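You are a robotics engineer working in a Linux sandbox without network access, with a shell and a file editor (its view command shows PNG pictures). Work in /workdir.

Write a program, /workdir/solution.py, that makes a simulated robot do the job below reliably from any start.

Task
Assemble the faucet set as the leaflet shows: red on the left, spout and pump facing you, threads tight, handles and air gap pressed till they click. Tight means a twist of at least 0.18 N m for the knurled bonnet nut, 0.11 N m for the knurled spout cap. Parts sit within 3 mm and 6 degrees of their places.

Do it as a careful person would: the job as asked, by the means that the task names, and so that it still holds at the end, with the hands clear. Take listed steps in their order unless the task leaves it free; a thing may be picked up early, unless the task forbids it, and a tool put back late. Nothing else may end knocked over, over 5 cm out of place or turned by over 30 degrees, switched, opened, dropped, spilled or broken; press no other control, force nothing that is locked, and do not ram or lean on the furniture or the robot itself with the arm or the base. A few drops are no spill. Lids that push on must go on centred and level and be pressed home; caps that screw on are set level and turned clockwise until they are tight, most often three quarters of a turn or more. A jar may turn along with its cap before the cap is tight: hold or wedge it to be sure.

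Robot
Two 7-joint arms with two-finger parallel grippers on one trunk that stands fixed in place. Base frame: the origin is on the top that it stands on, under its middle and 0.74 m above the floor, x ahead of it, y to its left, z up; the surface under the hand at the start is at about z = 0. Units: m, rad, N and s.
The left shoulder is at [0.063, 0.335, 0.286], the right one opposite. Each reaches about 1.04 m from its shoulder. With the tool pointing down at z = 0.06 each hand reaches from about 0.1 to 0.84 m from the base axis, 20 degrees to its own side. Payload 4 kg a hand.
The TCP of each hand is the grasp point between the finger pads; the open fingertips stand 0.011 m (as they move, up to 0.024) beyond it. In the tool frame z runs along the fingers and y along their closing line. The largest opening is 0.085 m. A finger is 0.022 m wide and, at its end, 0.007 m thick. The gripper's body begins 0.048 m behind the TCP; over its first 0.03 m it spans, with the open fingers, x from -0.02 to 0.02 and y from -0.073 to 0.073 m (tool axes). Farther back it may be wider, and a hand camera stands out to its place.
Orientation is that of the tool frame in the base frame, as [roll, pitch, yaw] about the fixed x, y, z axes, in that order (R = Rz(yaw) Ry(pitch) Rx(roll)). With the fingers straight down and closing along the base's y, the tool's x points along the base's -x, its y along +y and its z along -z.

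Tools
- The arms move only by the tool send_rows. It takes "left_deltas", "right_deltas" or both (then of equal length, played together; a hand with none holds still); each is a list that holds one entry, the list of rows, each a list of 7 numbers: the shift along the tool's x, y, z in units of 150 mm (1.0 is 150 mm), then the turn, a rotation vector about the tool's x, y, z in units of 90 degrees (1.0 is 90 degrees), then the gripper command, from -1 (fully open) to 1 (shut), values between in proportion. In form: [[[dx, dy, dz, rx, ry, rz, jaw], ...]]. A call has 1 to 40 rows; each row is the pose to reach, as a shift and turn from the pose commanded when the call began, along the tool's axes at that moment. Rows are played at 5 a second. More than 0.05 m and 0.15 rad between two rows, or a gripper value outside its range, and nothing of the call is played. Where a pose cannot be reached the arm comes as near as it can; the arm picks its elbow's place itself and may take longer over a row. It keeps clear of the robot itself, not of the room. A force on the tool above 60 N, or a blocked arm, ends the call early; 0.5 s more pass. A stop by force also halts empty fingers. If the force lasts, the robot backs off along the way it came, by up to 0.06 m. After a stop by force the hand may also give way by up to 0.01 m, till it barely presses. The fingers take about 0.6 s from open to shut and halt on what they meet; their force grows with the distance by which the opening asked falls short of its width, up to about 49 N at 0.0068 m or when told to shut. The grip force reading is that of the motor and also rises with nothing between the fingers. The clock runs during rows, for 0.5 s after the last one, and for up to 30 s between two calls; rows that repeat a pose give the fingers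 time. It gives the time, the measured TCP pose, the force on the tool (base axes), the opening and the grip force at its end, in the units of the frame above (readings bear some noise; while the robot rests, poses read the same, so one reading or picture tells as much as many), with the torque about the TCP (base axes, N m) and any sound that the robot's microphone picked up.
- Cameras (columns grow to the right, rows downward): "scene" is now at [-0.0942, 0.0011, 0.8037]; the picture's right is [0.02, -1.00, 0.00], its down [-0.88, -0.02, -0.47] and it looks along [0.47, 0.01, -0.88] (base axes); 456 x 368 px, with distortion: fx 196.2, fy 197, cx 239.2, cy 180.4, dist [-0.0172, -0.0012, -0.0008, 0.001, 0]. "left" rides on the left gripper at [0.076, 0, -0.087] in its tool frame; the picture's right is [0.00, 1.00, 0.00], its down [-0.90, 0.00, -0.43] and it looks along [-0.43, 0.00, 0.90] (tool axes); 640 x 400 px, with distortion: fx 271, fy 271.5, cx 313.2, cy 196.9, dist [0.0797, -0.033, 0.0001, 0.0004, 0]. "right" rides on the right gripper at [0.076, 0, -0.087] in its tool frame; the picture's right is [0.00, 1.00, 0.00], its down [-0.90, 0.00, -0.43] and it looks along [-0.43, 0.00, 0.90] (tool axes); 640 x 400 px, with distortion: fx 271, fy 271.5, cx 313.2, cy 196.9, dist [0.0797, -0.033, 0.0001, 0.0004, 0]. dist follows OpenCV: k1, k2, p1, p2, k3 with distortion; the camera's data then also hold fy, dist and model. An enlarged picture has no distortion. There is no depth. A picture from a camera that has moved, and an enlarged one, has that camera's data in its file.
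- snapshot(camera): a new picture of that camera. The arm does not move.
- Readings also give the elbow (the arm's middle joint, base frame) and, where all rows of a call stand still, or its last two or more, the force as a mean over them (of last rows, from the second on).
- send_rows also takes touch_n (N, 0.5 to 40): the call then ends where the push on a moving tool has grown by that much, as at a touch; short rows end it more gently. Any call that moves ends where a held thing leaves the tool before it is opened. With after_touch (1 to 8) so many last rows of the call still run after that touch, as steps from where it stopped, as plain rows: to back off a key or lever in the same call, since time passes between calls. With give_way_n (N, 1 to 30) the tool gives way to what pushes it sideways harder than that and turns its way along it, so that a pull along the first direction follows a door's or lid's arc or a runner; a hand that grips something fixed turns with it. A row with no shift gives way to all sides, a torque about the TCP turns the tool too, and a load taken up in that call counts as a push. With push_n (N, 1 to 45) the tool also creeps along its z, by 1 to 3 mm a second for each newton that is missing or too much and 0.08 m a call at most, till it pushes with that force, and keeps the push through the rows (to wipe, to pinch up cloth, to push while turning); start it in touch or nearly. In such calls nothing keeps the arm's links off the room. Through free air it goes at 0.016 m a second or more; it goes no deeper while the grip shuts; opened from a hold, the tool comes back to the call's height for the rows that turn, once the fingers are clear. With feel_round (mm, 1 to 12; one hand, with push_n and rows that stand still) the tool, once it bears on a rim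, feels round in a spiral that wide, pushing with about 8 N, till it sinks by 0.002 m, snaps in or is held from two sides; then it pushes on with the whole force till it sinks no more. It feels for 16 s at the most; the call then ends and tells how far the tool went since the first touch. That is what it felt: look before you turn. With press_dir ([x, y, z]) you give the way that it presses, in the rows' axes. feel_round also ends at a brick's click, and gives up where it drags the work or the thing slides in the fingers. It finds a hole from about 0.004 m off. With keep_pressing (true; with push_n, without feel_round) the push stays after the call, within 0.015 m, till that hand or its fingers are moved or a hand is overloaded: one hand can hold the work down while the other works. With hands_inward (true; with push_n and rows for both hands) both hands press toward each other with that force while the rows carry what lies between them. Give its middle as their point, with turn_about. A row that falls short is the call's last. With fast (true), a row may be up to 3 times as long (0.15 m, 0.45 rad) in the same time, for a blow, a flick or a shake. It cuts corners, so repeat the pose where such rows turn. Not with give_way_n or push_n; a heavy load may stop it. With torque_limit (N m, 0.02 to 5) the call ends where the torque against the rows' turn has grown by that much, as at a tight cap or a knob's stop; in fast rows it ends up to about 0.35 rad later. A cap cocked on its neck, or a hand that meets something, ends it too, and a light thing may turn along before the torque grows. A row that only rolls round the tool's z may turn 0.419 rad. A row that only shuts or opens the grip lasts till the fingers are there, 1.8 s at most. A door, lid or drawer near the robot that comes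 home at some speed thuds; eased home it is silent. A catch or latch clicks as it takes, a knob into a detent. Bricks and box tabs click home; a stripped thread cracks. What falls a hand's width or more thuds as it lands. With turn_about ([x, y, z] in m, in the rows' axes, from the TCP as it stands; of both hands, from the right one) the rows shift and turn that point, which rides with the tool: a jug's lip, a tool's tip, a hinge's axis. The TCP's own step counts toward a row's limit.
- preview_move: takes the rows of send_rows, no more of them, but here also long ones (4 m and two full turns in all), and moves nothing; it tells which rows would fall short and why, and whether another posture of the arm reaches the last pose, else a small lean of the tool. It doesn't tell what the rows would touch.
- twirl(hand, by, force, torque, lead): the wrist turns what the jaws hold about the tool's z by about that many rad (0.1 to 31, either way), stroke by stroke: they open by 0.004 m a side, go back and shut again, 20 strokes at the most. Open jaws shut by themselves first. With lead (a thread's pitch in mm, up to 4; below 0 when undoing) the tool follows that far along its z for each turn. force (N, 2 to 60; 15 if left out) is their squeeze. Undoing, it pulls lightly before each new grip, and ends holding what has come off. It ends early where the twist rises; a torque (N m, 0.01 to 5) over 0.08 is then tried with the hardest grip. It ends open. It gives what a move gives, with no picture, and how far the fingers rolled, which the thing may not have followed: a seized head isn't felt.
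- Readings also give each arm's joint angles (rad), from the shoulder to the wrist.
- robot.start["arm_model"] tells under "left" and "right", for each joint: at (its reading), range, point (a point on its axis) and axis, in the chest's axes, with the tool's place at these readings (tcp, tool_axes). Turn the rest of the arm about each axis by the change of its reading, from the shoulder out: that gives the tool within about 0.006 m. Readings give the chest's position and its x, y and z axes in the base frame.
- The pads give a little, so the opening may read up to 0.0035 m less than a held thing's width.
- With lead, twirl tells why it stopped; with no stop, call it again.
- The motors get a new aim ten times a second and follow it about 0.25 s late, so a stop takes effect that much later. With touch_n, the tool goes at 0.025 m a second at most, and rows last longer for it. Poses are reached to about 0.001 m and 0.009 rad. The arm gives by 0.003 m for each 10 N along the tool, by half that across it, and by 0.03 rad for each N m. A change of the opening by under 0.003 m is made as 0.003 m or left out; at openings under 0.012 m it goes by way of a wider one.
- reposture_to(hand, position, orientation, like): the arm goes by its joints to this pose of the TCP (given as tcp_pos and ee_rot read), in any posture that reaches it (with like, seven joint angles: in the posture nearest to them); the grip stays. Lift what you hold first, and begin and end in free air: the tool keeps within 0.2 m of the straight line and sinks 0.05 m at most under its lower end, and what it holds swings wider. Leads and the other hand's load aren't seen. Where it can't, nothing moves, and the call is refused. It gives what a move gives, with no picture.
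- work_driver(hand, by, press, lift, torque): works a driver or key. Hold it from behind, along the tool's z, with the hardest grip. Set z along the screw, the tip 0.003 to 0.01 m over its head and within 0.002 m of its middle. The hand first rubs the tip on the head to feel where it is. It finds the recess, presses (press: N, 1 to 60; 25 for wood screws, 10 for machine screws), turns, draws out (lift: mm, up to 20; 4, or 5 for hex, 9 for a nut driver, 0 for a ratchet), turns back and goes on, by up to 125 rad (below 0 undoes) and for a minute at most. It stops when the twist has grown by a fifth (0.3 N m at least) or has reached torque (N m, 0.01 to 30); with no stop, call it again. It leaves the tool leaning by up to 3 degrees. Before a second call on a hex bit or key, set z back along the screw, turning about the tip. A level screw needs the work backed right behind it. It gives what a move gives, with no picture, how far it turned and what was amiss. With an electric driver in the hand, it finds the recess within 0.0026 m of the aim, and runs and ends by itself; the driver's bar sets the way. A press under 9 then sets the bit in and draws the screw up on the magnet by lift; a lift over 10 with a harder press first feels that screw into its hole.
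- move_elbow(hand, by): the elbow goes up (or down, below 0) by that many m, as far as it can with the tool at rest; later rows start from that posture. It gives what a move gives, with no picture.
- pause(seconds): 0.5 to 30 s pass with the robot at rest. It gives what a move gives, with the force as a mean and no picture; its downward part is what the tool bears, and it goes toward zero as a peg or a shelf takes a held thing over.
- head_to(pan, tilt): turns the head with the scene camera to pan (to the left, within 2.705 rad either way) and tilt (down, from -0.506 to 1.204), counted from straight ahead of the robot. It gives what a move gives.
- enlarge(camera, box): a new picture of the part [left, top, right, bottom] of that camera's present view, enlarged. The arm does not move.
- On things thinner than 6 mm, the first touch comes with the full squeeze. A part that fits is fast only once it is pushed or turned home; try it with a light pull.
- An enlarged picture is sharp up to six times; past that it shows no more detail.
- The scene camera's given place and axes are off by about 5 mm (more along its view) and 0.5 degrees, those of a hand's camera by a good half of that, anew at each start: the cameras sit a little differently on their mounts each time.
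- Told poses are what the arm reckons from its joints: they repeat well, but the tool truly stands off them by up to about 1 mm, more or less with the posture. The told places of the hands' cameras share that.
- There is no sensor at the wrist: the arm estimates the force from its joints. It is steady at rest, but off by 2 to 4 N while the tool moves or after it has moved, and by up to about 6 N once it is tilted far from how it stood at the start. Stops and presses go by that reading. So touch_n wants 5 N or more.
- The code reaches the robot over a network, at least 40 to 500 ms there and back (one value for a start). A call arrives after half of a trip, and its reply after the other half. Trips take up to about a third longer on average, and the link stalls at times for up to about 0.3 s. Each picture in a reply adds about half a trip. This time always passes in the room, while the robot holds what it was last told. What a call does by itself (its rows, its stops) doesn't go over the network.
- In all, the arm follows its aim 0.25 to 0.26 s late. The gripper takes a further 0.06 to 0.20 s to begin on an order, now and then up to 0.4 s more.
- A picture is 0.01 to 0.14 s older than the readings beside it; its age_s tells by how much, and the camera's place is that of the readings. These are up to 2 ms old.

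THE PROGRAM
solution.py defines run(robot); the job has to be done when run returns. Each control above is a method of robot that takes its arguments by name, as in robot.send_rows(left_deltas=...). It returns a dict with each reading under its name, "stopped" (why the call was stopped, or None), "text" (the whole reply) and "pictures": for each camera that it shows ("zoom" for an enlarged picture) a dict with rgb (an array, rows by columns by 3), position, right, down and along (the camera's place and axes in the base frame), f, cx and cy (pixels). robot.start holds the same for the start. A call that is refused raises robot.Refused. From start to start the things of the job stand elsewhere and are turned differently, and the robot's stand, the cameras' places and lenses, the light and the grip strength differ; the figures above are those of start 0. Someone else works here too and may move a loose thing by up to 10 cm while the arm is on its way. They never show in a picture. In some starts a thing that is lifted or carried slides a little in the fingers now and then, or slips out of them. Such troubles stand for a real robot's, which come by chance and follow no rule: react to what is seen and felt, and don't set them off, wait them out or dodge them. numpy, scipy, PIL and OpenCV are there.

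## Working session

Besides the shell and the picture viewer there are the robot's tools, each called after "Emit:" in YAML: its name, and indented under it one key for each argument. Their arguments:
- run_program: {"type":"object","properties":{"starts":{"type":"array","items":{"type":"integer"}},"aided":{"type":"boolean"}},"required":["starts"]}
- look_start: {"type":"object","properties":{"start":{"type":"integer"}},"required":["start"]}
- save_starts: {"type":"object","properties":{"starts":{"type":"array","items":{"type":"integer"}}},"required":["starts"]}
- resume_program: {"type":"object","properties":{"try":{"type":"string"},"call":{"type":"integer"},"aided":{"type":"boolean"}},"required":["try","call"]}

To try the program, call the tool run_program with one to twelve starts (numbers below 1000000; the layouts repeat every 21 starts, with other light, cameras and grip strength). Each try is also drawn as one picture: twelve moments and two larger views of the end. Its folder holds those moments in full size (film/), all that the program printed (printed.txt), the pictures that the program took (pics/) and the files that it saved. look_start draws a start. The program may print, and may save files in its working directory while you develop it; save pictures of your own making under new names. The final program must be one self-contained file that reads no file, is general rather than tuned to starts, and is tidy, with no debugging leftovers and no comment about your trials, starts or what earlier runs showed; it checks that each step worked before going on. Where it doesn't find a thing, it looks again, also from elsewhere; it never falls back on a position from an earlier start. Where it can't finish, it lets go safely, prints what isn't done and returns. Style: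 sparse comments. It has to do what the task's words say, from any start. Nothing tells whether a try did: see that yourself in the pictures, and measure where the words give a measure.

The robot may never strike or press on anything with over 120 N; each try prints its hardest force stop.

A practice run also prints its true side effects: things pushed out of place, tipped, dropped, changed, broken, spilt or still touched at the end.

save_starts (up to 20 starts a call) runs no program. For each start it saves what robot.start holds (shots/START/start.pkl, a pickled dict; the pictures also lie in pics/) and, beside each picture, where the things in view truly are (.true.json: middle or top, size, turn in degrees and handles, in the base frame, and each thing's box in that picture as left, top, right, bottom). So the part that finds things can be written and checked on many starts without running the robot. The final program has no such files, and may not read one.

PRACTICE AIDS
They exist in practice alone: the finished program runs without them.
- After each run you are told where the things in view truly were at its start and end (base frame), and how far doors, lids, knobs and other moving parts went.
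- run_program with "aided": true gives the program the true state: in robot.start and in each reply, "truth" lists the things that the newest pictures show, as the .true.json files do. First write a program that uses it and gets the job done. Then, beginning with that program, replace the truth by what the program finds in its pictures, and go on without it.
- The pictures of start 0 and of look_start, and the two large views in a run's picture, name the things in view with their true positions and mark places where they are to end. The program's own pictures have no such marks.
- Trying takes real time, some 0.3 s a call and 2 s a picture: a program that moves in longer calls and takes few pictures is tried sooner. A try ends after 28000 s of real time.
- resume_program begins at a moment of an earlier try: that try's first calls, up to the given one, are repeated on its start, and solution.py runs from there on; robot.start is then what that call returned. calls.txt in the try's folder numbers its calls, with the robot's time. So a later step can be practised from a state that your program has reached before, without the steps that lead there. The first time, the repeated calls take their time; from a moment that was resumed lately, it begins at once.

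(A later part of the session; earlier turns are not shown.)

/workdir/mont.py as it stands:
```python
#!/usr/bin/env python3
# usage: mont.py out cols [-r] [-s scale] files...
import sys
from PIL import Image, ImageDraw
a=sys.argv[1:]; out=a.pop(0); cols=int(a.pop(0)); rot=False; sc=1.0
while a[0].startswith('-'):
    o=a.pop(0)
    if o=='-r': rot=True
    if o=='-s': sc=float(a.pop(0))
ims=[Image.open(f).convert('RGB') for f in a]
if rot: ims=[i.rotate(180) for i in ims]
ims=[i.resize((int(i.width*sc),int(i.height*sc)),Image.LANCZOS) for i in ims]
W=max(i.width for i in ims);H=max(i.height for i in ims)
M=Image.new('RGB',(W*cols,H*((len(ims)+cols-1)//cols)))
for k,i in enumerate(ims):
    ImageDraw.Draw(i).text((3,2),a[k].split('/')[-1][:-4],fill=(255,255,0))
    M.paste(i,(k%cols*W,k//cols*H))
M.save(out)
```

Emit:
run_program:
  starts: [1]
  aided: true

```text
start 1: the program ran to its end; ended at 131 s after 110 calls; force stops 0; side effects: none; picture: runs/005_start1/film.png
truly, at the start (base frame, m): hot cartridge middle [0.414, 0.336, 0.032], turned -65.0 degrees; cold cartridge middle [0.268, -0.172, 0.032], turned -87.0 degrees; deck plate middle [0.157, 0.154, 0.01], turned -103.0 degrees; swivel spout middle [0.436, -0.385, 0.056], turned -90.0 degrees; soap pump collar middle [0.584, 0.285, 0.018], turned -73.0 degrees; soap pump middle [0.47, 0.385, 0.058], turned -90.0 degrees; knurled bonnet nut middle [0.239, 0.414, 0.009], turned 8.0 degrees; hot faucet handle middle [0.504, 0.2, 0.034], turned 112.0 degrees; knurled bonnet nut middle [0.196, -0.319, 0.009], turned 86.0 degrees; cold faucet handle middle [0.468, -0.067, 0.034], turned 132.0 degrees; knurled spout cap middle [0.326, -0.494, 0.012], turned 78.0 degrees; air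 gap cap middle [0.57, 0.409, 0.009], turned 177.0 degrees; air gap cover middle [0.405, -0.305, 0.023], turned -61.0 degrees
truly, at the end (base frame, m): hot cartridge middle [0.414, 0.336, 0.032], turned -65.0 degrees; cold cartridge middle [0.268, -0.172, 0.032], turned -87.0 degrees; deck plate middle [0.157, 0.154, 0.01], turned -103.0 degrees; swivel spout middle [0.436, -0.385, 0.056], turned -90.0 degrees; soap pump collar middle [0.584, 0.285, 0.018], turned -73.0 degrees; soap pump middle [0.47, 0.385, 0.058], turned -90.0 degrees; knurled bonnet nut middle [0.239, 0.414, 0.009], turned 8.0 degrees; hot faucet handle middle [0.504, 0.2, 0.034], turned 112.0 degrees; knurled bonnet nut middle [0.196, -0.319, 0.009], turned 86.0 degrees; cold faucet handle middle [0.468, -0.067, 0.034], turned 132.0 degrees; knurled spout cap middle [0.326, -0.494, 0.012], turned 78.0 degrees; air gap cap middle [0.57, 0.409, 0.009], turned 177.0 degrees; air gap cover middle [0.405, -0.305, 0.023], turned -61.0 degrees; pocket screw box middle [0.5, 0.56, 0.038], turned 5.0 degrees
 z of: [6.283, 0.0]
right go [ 0.3524 -0.5245  0.3071] -> [0.3514, -0.522, 0.2282] [3.028, 0.047, -2.478] F [-0.7, 0.7, 0.0] w 0.0851 0.0 q [1.794, -1.388, 0.92, 1.861, 1.028, 2.061, 3.051] t 119.5 None
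PREVIEW v_deck_plate_90 right hand would fall short: row 11, 12, 13, 14, 15, 16, 17 (row 11: joint 1 at its end (1 is at the shoulder); short by 0.022 m and 0.035 rad; another posture of the arm reaches the last pose) ['stopped', 'right hand would fall short', 'truth', 'pictures']
   EXTRA right hand out of reach, approached as far as the arm can: row 11 (row 11: joint 1 at its end (1 is at the shoulder); short by 0.022 m and 0.035 rad) | right joints allow a turn about the tool's z of: [5.76, -0.524]
right go [0.1663 0.207  0.2078] -> [0.239, -0.0712, 0.2181] [3.123, -0.106, -2.03] F [-0.1, 2.0, 0.7] w 0.0851 0.1 q [3.063, -0.689, 1.559, 1.976, 0.646, 1.344, 2.506] t 123.4 None
PREVIEW v_deck_plate_55 right hand would fall short: row 1, 2, 3, 4, 5 (row 1: joint 1 at its end (1 is at the shoulder); short by 0.024 m and 0.07 rad; another posture of the arm reaches the last pose) ['stopped', 'right hand would fall short', 'truth', 'pictures']
   EXTRA right hand out of reach, approached as far as the arm can: row 1 (row 1: joint 1 at its end (1 is at the shoulder); short by 0.024 m and 0.07 rad) | right joints allow a turn about the tool's z of: [5.76, -0.524]
right go [0.151  0.0849 0.2028] -> [0.2329, -0.0603, 0.217] [3.114, -0.066, -2.002] F [-1.2, 0.5, -0.1] w 0.0851 0.2 q [3.063, -0.646, 1.576, 1.993, 0.628, 1.274, 2.546] t 125.5 None
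PREVIEW v_deck_plate_25 right hand would fall short: row 5, 6, 7, 8 (row 5: joint 4 at its end (1 is at the shoulder); short by 0.012 m and 0.105 rad; no clear posture reaches the last pose from here; it does with the tool turned by [-0.349, 0.262, 0.297] rad about the base axes) ['stopped', 'right hand would fall short', 'truth', 'pictures']
   EXTRA right hand out of reach, approached as far as the arm can: row 5 (row 5: joint 4 at its end (1 is at the shoulder); short by 0.012 m and 0.105 rad) | right joints allow a turn about the tool's z of: [6.283, -1.222]
right go [ 0.1339 -0.1103  0.193 ] -> [0.1819, -0.0864, 0.2045] [3.087, 0.438, -1.845] F [-1.0, 0.3, 1.8] w 0.0851 0.0 q [2.463, -0.653, 0.963, 2.531, 0.895, 0.73, 2.354] t 128.5 None
right go [ 0.1819 -0.0864  0.3045] -> [0.1825, -0.087, 0.3048] [3.086, 0.436, -1.847] F [-0.9, 0.6, -0.7] w 0.0851 0.0 q [2.396, -0.73, 0.668, 2.253, 0.642, 1.117, 2.501] t 130.6 None
```

```bash
cd /workdir/runs/005_start1; grep -v "^   EXTRA" printed.txt | sed "s/\['stopped.*//; s/ F .* q / q /" | cut -c1-230 | head -60;  ../../mont.py ../../tmp/m.png 3 v_hole_{90,55,22}.png v_sockL_{90,55,22}.png v_post_{90,55,22}.png v_gap_{90,55,22}.png;  ../../mont.py ../../tmp/m2.png 3 -s 0.8 v_soap_pump_collar_{88,55,25}.png v_hot_faucet_handle_{88,55,25}.png v_soap_pump_{88,55,25}.png v_swivel_spout_{90,55,25}.png v_knurled_spout_cap_{90,55}.png v_air_gap_cover_55.png
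```

```text
right go [ 0.35 -0.45  0.42] -> [0.35, -0.4506, 0.4198] [3.138, 0.0, 3.142] q [1.384, -0.386, 1.267, 1.524, 0.37, 1.728, 3.063] t 3.8 None
PREVIEW v_soap_pump_collar_88 every row is in reach 
left go [0.6246 0.2616 0.2175] -> [0.6245, 0.2622, 0.2164] [-3.134, -0.201, 2.62] q [-0.195, 1.096, -1.253, 0.841, 0.991, 1.868, 3.061] t 7.5 None
PREVIEW v_soap_pump_collar_55 every row is in reach 
left go [0.5239 0.3197 0.2108] -> [0.5232, 0.3199, 0.2114] [3.14, 0.378, 2.614] q [-1.009, 0.927, -1.628, 1.913, 1.086, 1.058, 2.747] t 10.5 None
PREVIEW v_soap_pump_collar_25 left hand would fall short: row 3, 4, 5, 6, 7 (row 3: joint 7 at its end (1 is at the shoulder); short by 0.014 m and 0.07 rad; another posture of the arm reaches the last pose) 
left go [0.5153 0.5412 0.201 ] -> [0.5204, 0.4004, 0.2061] [-3.079, 0.564, 2.37] q [-0.937, 1.745, -2.463, 1.848, 1.487, 1.906, 3.06] t 14.0 None
left go [0.5204 0.4004 0.3061] -> [0.5201, 0.4001, 0.3073] [-3.08, 0.562, 2.37] q [-0.953, 1.489, -2.463, 1.669, 1.316, 1.874, 3.054] t 16.2 None
PREVIEW v_hot_faucet_handle_88 every row is in reach 
left go [0.5399 0.1699 0.2335] -> [0.5392, 0.1692, 0.2338] [3.136, -0.204, 2.445] q [-0.136, 1.147, -1.616, 1.134, 1.129, 1.977, 2.77] t 18.8 None
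PREVIEW v_hot_faucet_handle_55 every row is in reach 
left go [0.4508 0.2446 0.2268] -> [0.451, 0.2435, 0.2267] [3.141, 0.376, 2.447] q [-0.852, 1.112, -1.974, 2.065, 1.203, 1.37, 2.487] t 22.5 None
PREVIEW v_hot_faucet_handle_25 left hand would fall short: row 4, 5, 6 (row 4: joint 6, 7 at its end (1 is at the shoulder); short by 0.018 m and 0.07 rad; another posture of the arm reaches the last pose) 
left go [0.4353 0.4562 0.217 ] -> [0.4417, 0.3671, 0.2214] [-3.095, 0.684, 2.117] q [-0.874, 1.855, -2.735, 2.009, 1.3, 2.047, 3.061] t 26.6 None
left go [0.4417 0.3671 0.3214] -> [0.4417, 0.3683, 0.3216] [-3.095, 0.684, 2.119] q [-0.944, 1.58, -2.679, 1.826, 1.147, 1.937, 3.06] t 28.8 None
PREVIEW v_soap_pump_88 left hand would fall short: row 5, 6, 7 (row 5: joint 6, 7 at its end (1 is at the shoulder); short by 0.012 m and 0.122 rad; another posture of the arm reaches the last pose) 
left go [0.4934 0.3444 0.2575] -> [0.4697, 0.3532, 0.2845] [-3.126, 0.178, 2.107] q [-0.77, 1.328, -2.288, 1.663, 1.183, 2.051, 3.058] t 31.1 None
PREVIEW v_soap_pump_55 left hand would fall short: row 1, 2, 3 (row 1: joint 6, 7 at its end (1 is at the shoulder); short by 0.024 m and 0.052 rad; another posture of the arm reaches the last pose) 
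left go [0.4353 0.4451 0.2508] -> [0.4649, 0.3621, 0.2798] [-3.131, 0.206, 2.105] q [-0.806, 1.351, -2.309, 1.698, 1.183, 2.039, 3.067] t 33.3 None
PREVIEW v_soap_pump_25 left hand would fall short: row 1, 2, 3, 4, 5, 6, 7 (row 1: joint 6, 7 at its end (1 is at the shoulder); short by 0.038 m and 0.105 rad; another posture of the arm reaches the last pose) 
left go [0.4013 0.6412 0.241 ] -> [0.4625, 0.3647, 0.2799] [-3.126, 0.211, 2.105] q [-0.81, 1.363, -2.327, 1.702, 1.183, 2.051, 3.063] t 35.4 None
left go [0.4625 0.3647 0.3799] -> [0.4623, 0.3638, 0.2901] [-3.133, 0.216, 2.112] q [-0.81, 1.34, -2.334, 1.689, 1.175, 2.053, 3.058] t 37.1 None
left go [0.4  0.25 0.35] -> [0.3998, 0.2499, 0.3497] [3.135, -0.006, -3.14] q [-0.712, 0.747, -1.866, 1.595, 0.721, 1.759, 2.046] t 39.6 None
PREVIEW v_hole_90 every row is in reach 
left go [0.4338 0.185  0.2378] -> [0.4332, 0.1849, 0.2383] [-3.141, -0.236, 3.141] q [-0.387, 0.979, -1.564, 1.515, 0.764, 1.695, 1.993] t 42.3 None
PREVIEW v_hole_55 every row is in reach 
left go [0.3393 0.185  0.2419] -> [0.3391, 0.1851, 0.2423] [3.137, 0.371, 3.136] q [-0.672, 0.559, -1.915, 2.227, 0.969, 1.204, 1.461] t 46.1 None
PREVIEW v_hole_22 left hand would fall short: row 3, 4, 5, 6, 7, 8 (row 3: joint 4 at its end (1 is at the shoulder); short by 0.004 m and 0.035 rad; no clear posture reaches the last pose from here; it does with the tool turned b
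left go [0.3049 0.2745 0.1952] -> [0.3273, 0.2162, 0.2262] [-3.077, 0.567, 2.876] q [-1.124, 0.642, -2.218, 2.534, 1.208, 0.929, 1.593] t 48.8 None
PREVIEW v_sockL_90 every row is in reach 
left go [0.4338 0.11   0.2578] -> [0.4341, 0.1095, 0.2581] [-3.136, -0.241, -3.14] q [-0.173, 0.873, -1.363, 1.365, 0.63, 1.649, 2.025] t 52.4 None
PREVIEW v_sockL_55 every row is in reach 
left go [0.3393 0.11   0.2619] -> [0.3399, 0.1103, 0.2619] [-3.138, 0.376, -3.135] q [-0.38, 0.337, -1.59, 2.058, 0.794, 1.082, 1.562] t 55.3 None
PREVIEW v_sockL_22 left hand would fall short: row 5, 6, 7, 8 (row 5: joint 4 at its end (1 is at the shoulder); short by 0.015 m and 0.14 rad; no clear posture reaches the last pose from here; it does with the tool turned by [-0.
left go [0.3049 0.1995 0.2152] -> [0.323, 0.1536, 0.2409] [-3.061, 0.656, 2.754] q [-0.871, 0.613, -2.187, 2.531, 1.339, 0.953, 1.424] t 58.2 None
PREVIEW v_post_90 every row is in reach 
left go [0.4338 0.01   0.2878] -> [0.4341, 0.0105, 0.2871] [-3.142, -0.237, -3.138] q [0.124, 0.913, -1.321, 1.087, 0.66, 1.772, 1.937] t 61.7 None
PREVIEW v_post_55 every row is in reach 
left go [0.3393 0.01   0.2919] -> [0.3396, 0.0107, 0.2915] [-3.138, 0.382, -3.138] q [0.143, 0.473, -1.36, 1.778, 0.876, 1.328, 1.414] t 64.8 None
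PREVIEW v_post_22 left hand would fall short: row 6, 7, 8 (row 6: joint 4 at its end (1 is at the shoulder); short by 0.003 m and 0.017 rad; no clear posture reaches the last pose from here; it does with the tool turned by [0.07, 
left go [0.3049 0.0995 0.2452] -> [0.3144, 0.0746, 0.2584] [-3.07, 0.794, 2.557] q [-0.63, 0.52, -2.053, 2.529, 1.588, 0.874, 1.262] t 68.0 None
PREVIEW v_gap_90 every row is in reach 
left go [ 0.4338 -0.17    0.2578] -> [0.4348, -0.1696, 0.2579] [-3.138, -0.232, -3.141] q [0.703, 1.136, -1.164, 0.349, 0.831, 1.957, 2.035] t 72.5 None
PREVIEW v_gap_55 every row is in reach 
left go [ 0.3393 -0.17    0.2619] -> [0.3412, -0.169, 0.2621] [-3.137, 0.38, -3.135] q [0.735, 0.794, -1.072, 1.279, 1.058, 1.517, 1.356] t 75.7 None
PREVIEW v_gap_22 every row is in reach 
left go [ 0.3049 -0.0805  0.2152] -> [0.3052, -0.0804, 0.215] [-3.137, 0.953, 2.276] q [0.335, 0.634, -1.218, 2.463, 2.201, 1.066, 0.838] t 79.3 None
left go [0.4  0.1  0.42] -> [0.4001, 0.1006, 0.4206] [-3.138, 0.002, -3.136] q [-0.168, 0.564, -1.48, 1.201, 0.583, 1.829, 2.011] t 83.6 None
left go [0.35 0.45 0.42] -> [0.3498, 0.4497, 0.4189] [3.141, 0.0, -3.138] q [-1.381, 0.698, -2.039, 1.478, 0.663, 1.939, 2.637] t 86.9 None
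PREVIEW v_air_gap_cover_90 every row is in reach 
right go [ 0.4588 -0.305   0.2208] -> [0.4588, -0.3056, 0.2213] [-3.139, -0.236, 3.141] q [2.489, -0.726, 1.974, 1.588, 0.553, 1.487, 2.545] t 90.3 None
PREVIEW v_air_gap_cover_55 right hand would fall short: row 10, 11, 12 (row 10: joint 6, 7 at its end (1 is at the shoulder); short by 0.004 m and 0.052 rad; another posture of the arm reaches the last pose) 
right go [ 0.399  -0.3741  0.2158] -> [0.4105, -0.36, 0.2175] [3.063, 0.27, -1.979] q [2.231, -1.555, 0.737, 1.953, 1.089, 2.046, 3.06] t 94.2 None
PREVIEW v_air_gap_cover_25 right hand would fall short: row 1, 2, 3, 4, 5 (row 1: joint 6, 7 at its end (1 is at the shoulder); short by 0.042 m and 0.14 rad; another posture of the arm reaches the last pose) 
right go [ 0.3819 -0.5693  0.206 ] -> [0.41, -0.3601, 0.2168] [3.062, 0.265, -1.979] q [2.231, -1.555, 0.74, 1.955, 1.087, 2.044, 3.058] t 97.1 None
right go [ 0.41   -0.3601  0.3168] -> [0.4094, -0.3587, 0.2616] [3.063, 0.265, -1.979] q [2.238, -1.454, 0.705, 1.868, 1.019, 2.059, 3.06] t 99.0 None
PREVIEW v_swivel_spout_90 every row is in reach 
right go [ 0.4898 -0.385   0.2538] -> [0.4891, -0.3851, 0.2535] [3.141, -0.232, 3.135] q [2.339, -1.019, 1.527, 1.41, 0.883, 1.873, 2.452] t 102.2 None
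PREVIEW v_swivel_spout_55 right hand would fall short: row 8, 9, 10, 11, 12 (row 8: joint 6, 7 at its end (1 is at the shoulder); short by 0.008 m and 0.14 rad; another posture of the arm reaches the last pose) 
right go [ 0.43   -0.4541  0.2488] -> [0.4531, -0.4241, 0.2502] [3.03, 0.133, -2.297] q [2.145, -1.384, 0.908, 1.698, 1.124, 2.047, 3.061] t 105.7 None
```

View /workdir/tmp/m.png

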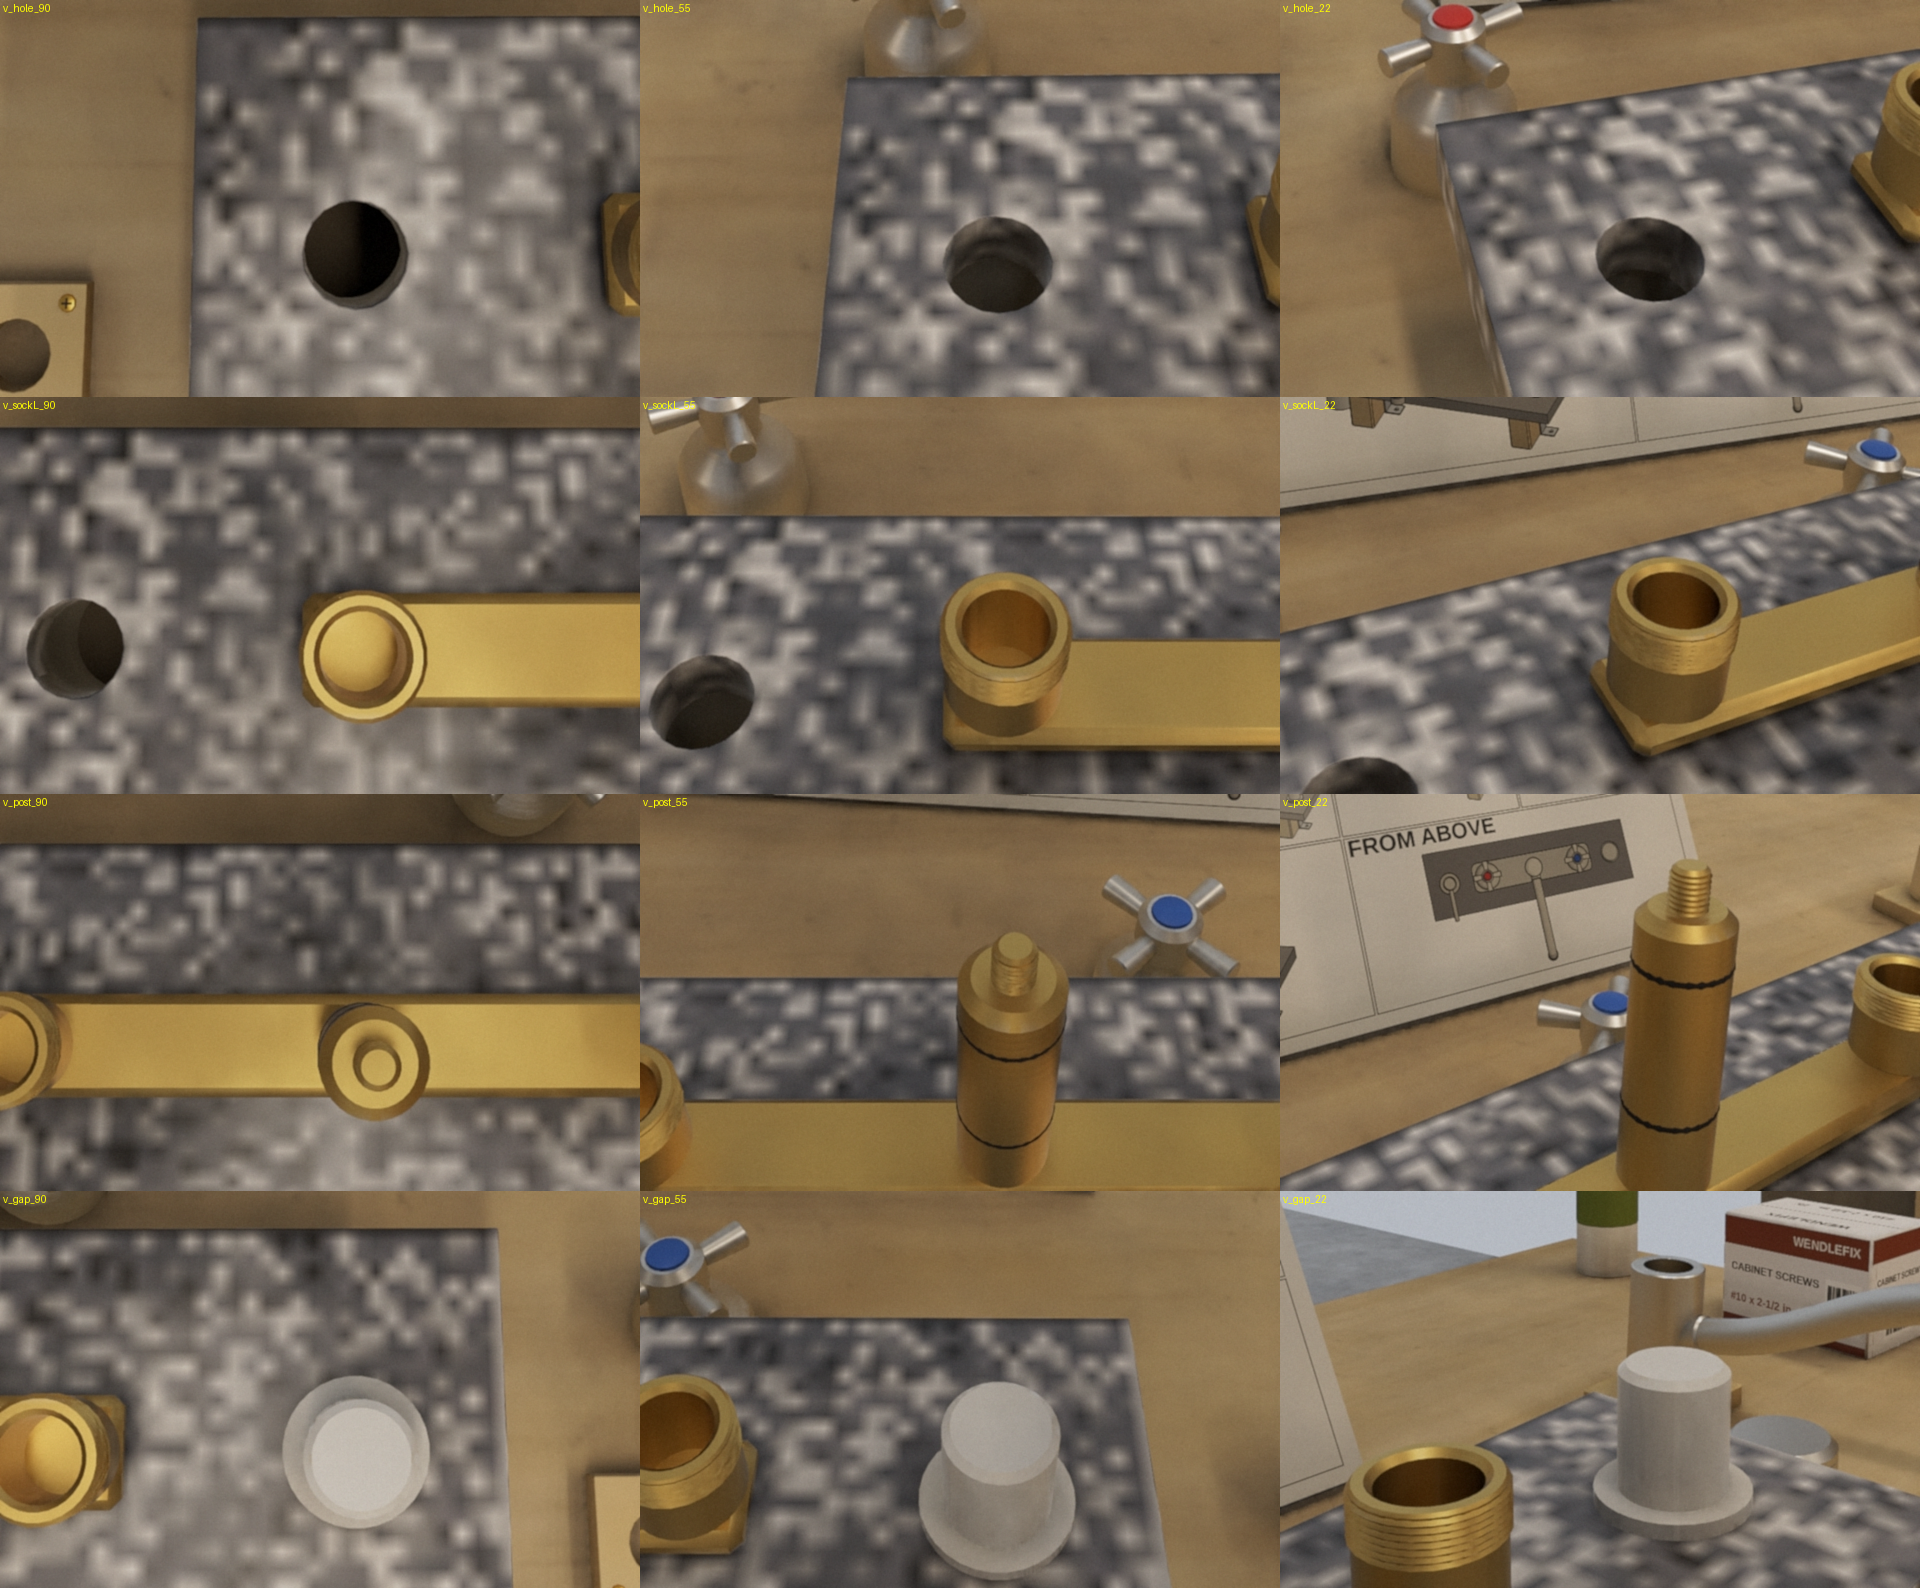

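View /workdir/tmp/m2.png

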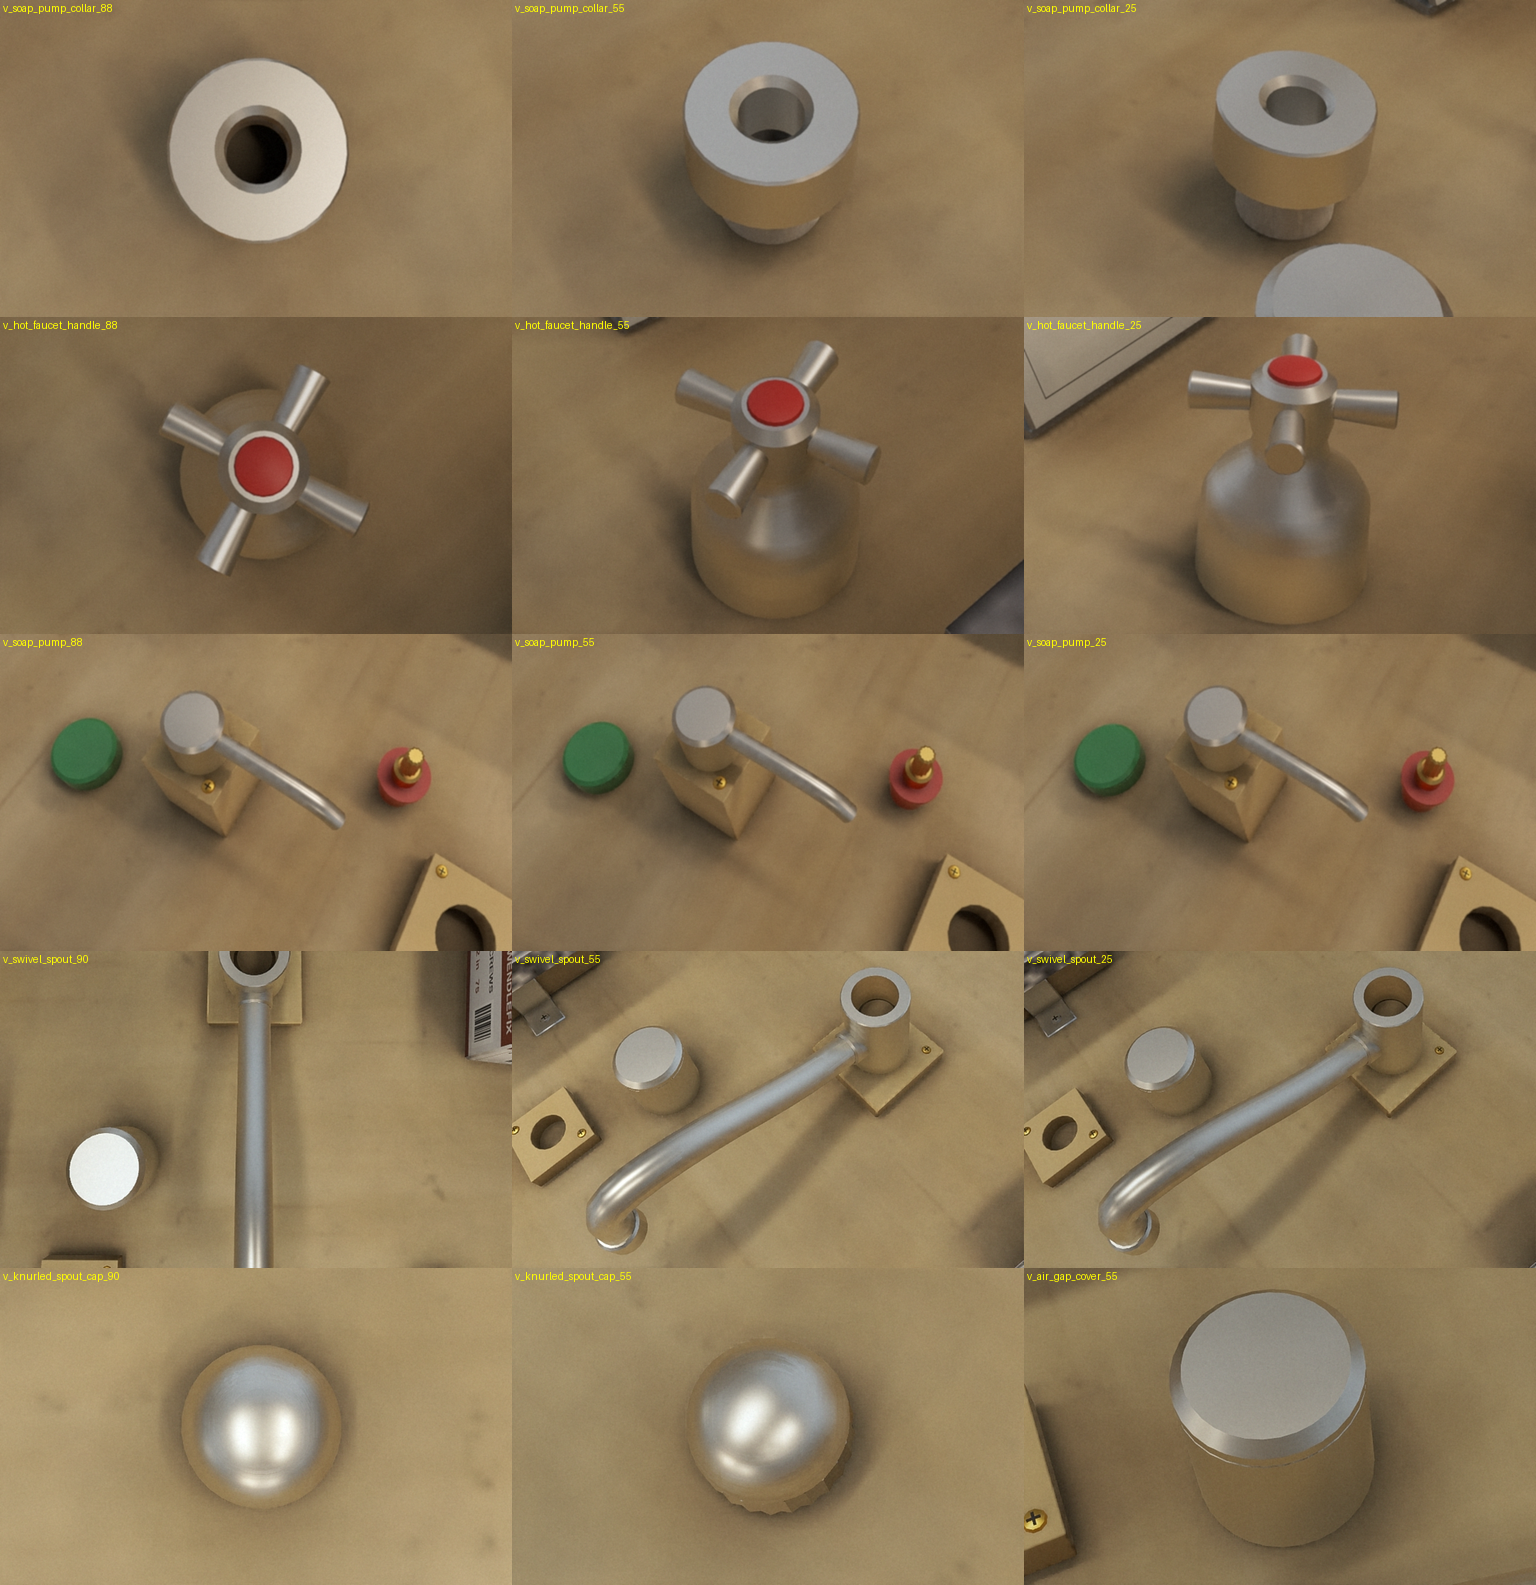

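```bash
cd /workdir && cat > vt.py <<'EOF'
import numpy as np, cv2, pickle, json
from PIL import Image
def load(f):
    if f.endswith('.pkl'): return pickle.load(open(f,'rb'))[0]
    p=json.load(open(f[:-4]+'.json')); p={k:(np.array(v) if isinstance(v,list) else v) for k,v in p.items()}
    p['rgb']=np.array(Image.open(f).convert('RGB')); return p
def ray(p,u,v):
    d=p['right']*(u-p['cx'])/p['f']+p['down']*(v-p['cy'])/p['f']+p['along']; return d/np.linalg.norm(d)
def proj(p,X):
    v=np.asarray(X)-p['position']; z=v@p['along']
    return np.stack([p['cx']+p['f']*(v@p['right'])/z,p['cy']+p['f']*(v@p['down'])/z],-1)
def tri(obs):
    A=np.zeros((3,3));b=np.zeros(3)
    for p,u,v in obs:
        d=ray(p,u,v);M=np.eye(3)-np.outer(d,d);A+=M;b+=M@p['position']
    X=np.linalg.solve(A,b); return X,[np.round(proj(p,X)-(u,v),1) for p,u,v in obs]
def side(p,c,z0,z1,hw,s=8,e=None):
    d=np.array(c[:2])-p['position'][:2]; d/=np.linalg.norm(d)
    if e is None: e=np.array([d[1],-d[0],0])
    if np.isscalar(hw): hw=(-hw,hw)
    a,z=np.meshgrid(np.arange(hw[0],hw[1],1/s),np.arange(z1,z0,-1/s))
    X=np.array([c[0],c[1],0])+a[...,None]*1e-3*e+z[...,None]*1e-3*np.array([0,0,1])
    uv=proj(p,X).astype(np.float32); im=cv2.remap(p['rgb'],uv[...,0],uv[...,1],cv2.INTER_CUBIC)
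    im=np.clip((im.astype(float)-30)*1.5,0,255).astype(np.uint8); o=im.copy()
    for zz in range(int(np.ceil(z0/10)*10),z1,10):
        y=int((z1-zz)*s); cv2.line(o,(0,y),(im.shape[1],y),(0,255,255),1); cv2.putText(im,str(zz),(0,y-2),0,0.4,(255,255,255));cv2.putText(o,str(zz),(0,y-2),0,0.4,(255,255,255))
    for aa in range(int(np.ceil(hw[0]/10)*10),hw[1],10):
        x=int((aa-hw[0])*s); cv2.line(o,(x,0),(x,im.shape[0]),(0,255,255) if aa else (255,0,255),1)
    return cv2.addWeighted(im,0.7,o,0.3,0)
def row(ims,f):
    H=max(i.shape[0] for i in ims)
    Image.fromarray(np.hstack([np.pad(i,((H-i.shape[0],0),(0,2),(0,0))) for i in ims])).save(f)
EOF
python3 - <<'EOF'
from vt import *
D='runs/005_start1/v_'
def T(n,pts):
    obs=[(load(f'{D}{n}_{e}.pkl'),639-u,396-v) for e,(u,v) in zip((90,55,22),pts)]
    X,r=tri(obs); print(n,X.round(4),r); return X
h=T('hole',[(355,254),(358,264),(370,259)])
s=T('sockL',[(363,258),(366,228),(394,202)])
p=T('post',[(378,273),(375,154),(411,75)])
g=T('gap',[(361,265),(361,235),(394,172)])
ims=[side(load(D+'sockL_22.pkl'),s,60,135,25,6),side(load(D+'post_22.pkl'),p,70,205,25,6),side(load(D+'gap_22.pkl'),g,65,130,28,6),
 side(load('runs/004_start0/v_hot_cartridge_30.pkl'),[0.541,0.514],-10,72,20,6),side(load('runs/004_start0/v_knurled_bonnet_nut_30.pkl'),[0.257,0.38],-15,35,25,6),side(load(D+'soap_pump_collar_25.pkl'),[0.584,0.285],-15,58,25,6)]
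row(ims,'tmp/m.png')
ims=[side(load(D+'hot_faucet_handle_25.pkl'),[0.504,0.2],-20,85,35,6),side(load(D+'knurled_spout_cap_55.pkl'),[0.326,-0.494],-45,70,25,6),side(load(D+'swivel_spout_55.pkl'),[0.436,-0.385],-30,150,(-115,115),4,np.array([1.,0,0]))]
row(ims,'tmp/m2.png')
EOF
```

```text
hole [0.3655 0.1758 0.0818] [array([-0.6, -0.2]), array([-0.3, -0.6]), array([1. , 0.5])]
sockL [0.3663 0.098  0.1167] [array([0.1, 0.3]), array([-0.2, -1.5]), array([0.4, 1.1])]
post [ 0.3659 -0.0021  0.1769] [array([-0.4, -0.3]), array([-1.1, -2.5]), array([2.2, 1.7])]
gap [ 0.3662 -0.1803  0.1175] [array([-1.1, -1. ]), array([-0.5, -2.2]), array([3.2, 1.1])]
```

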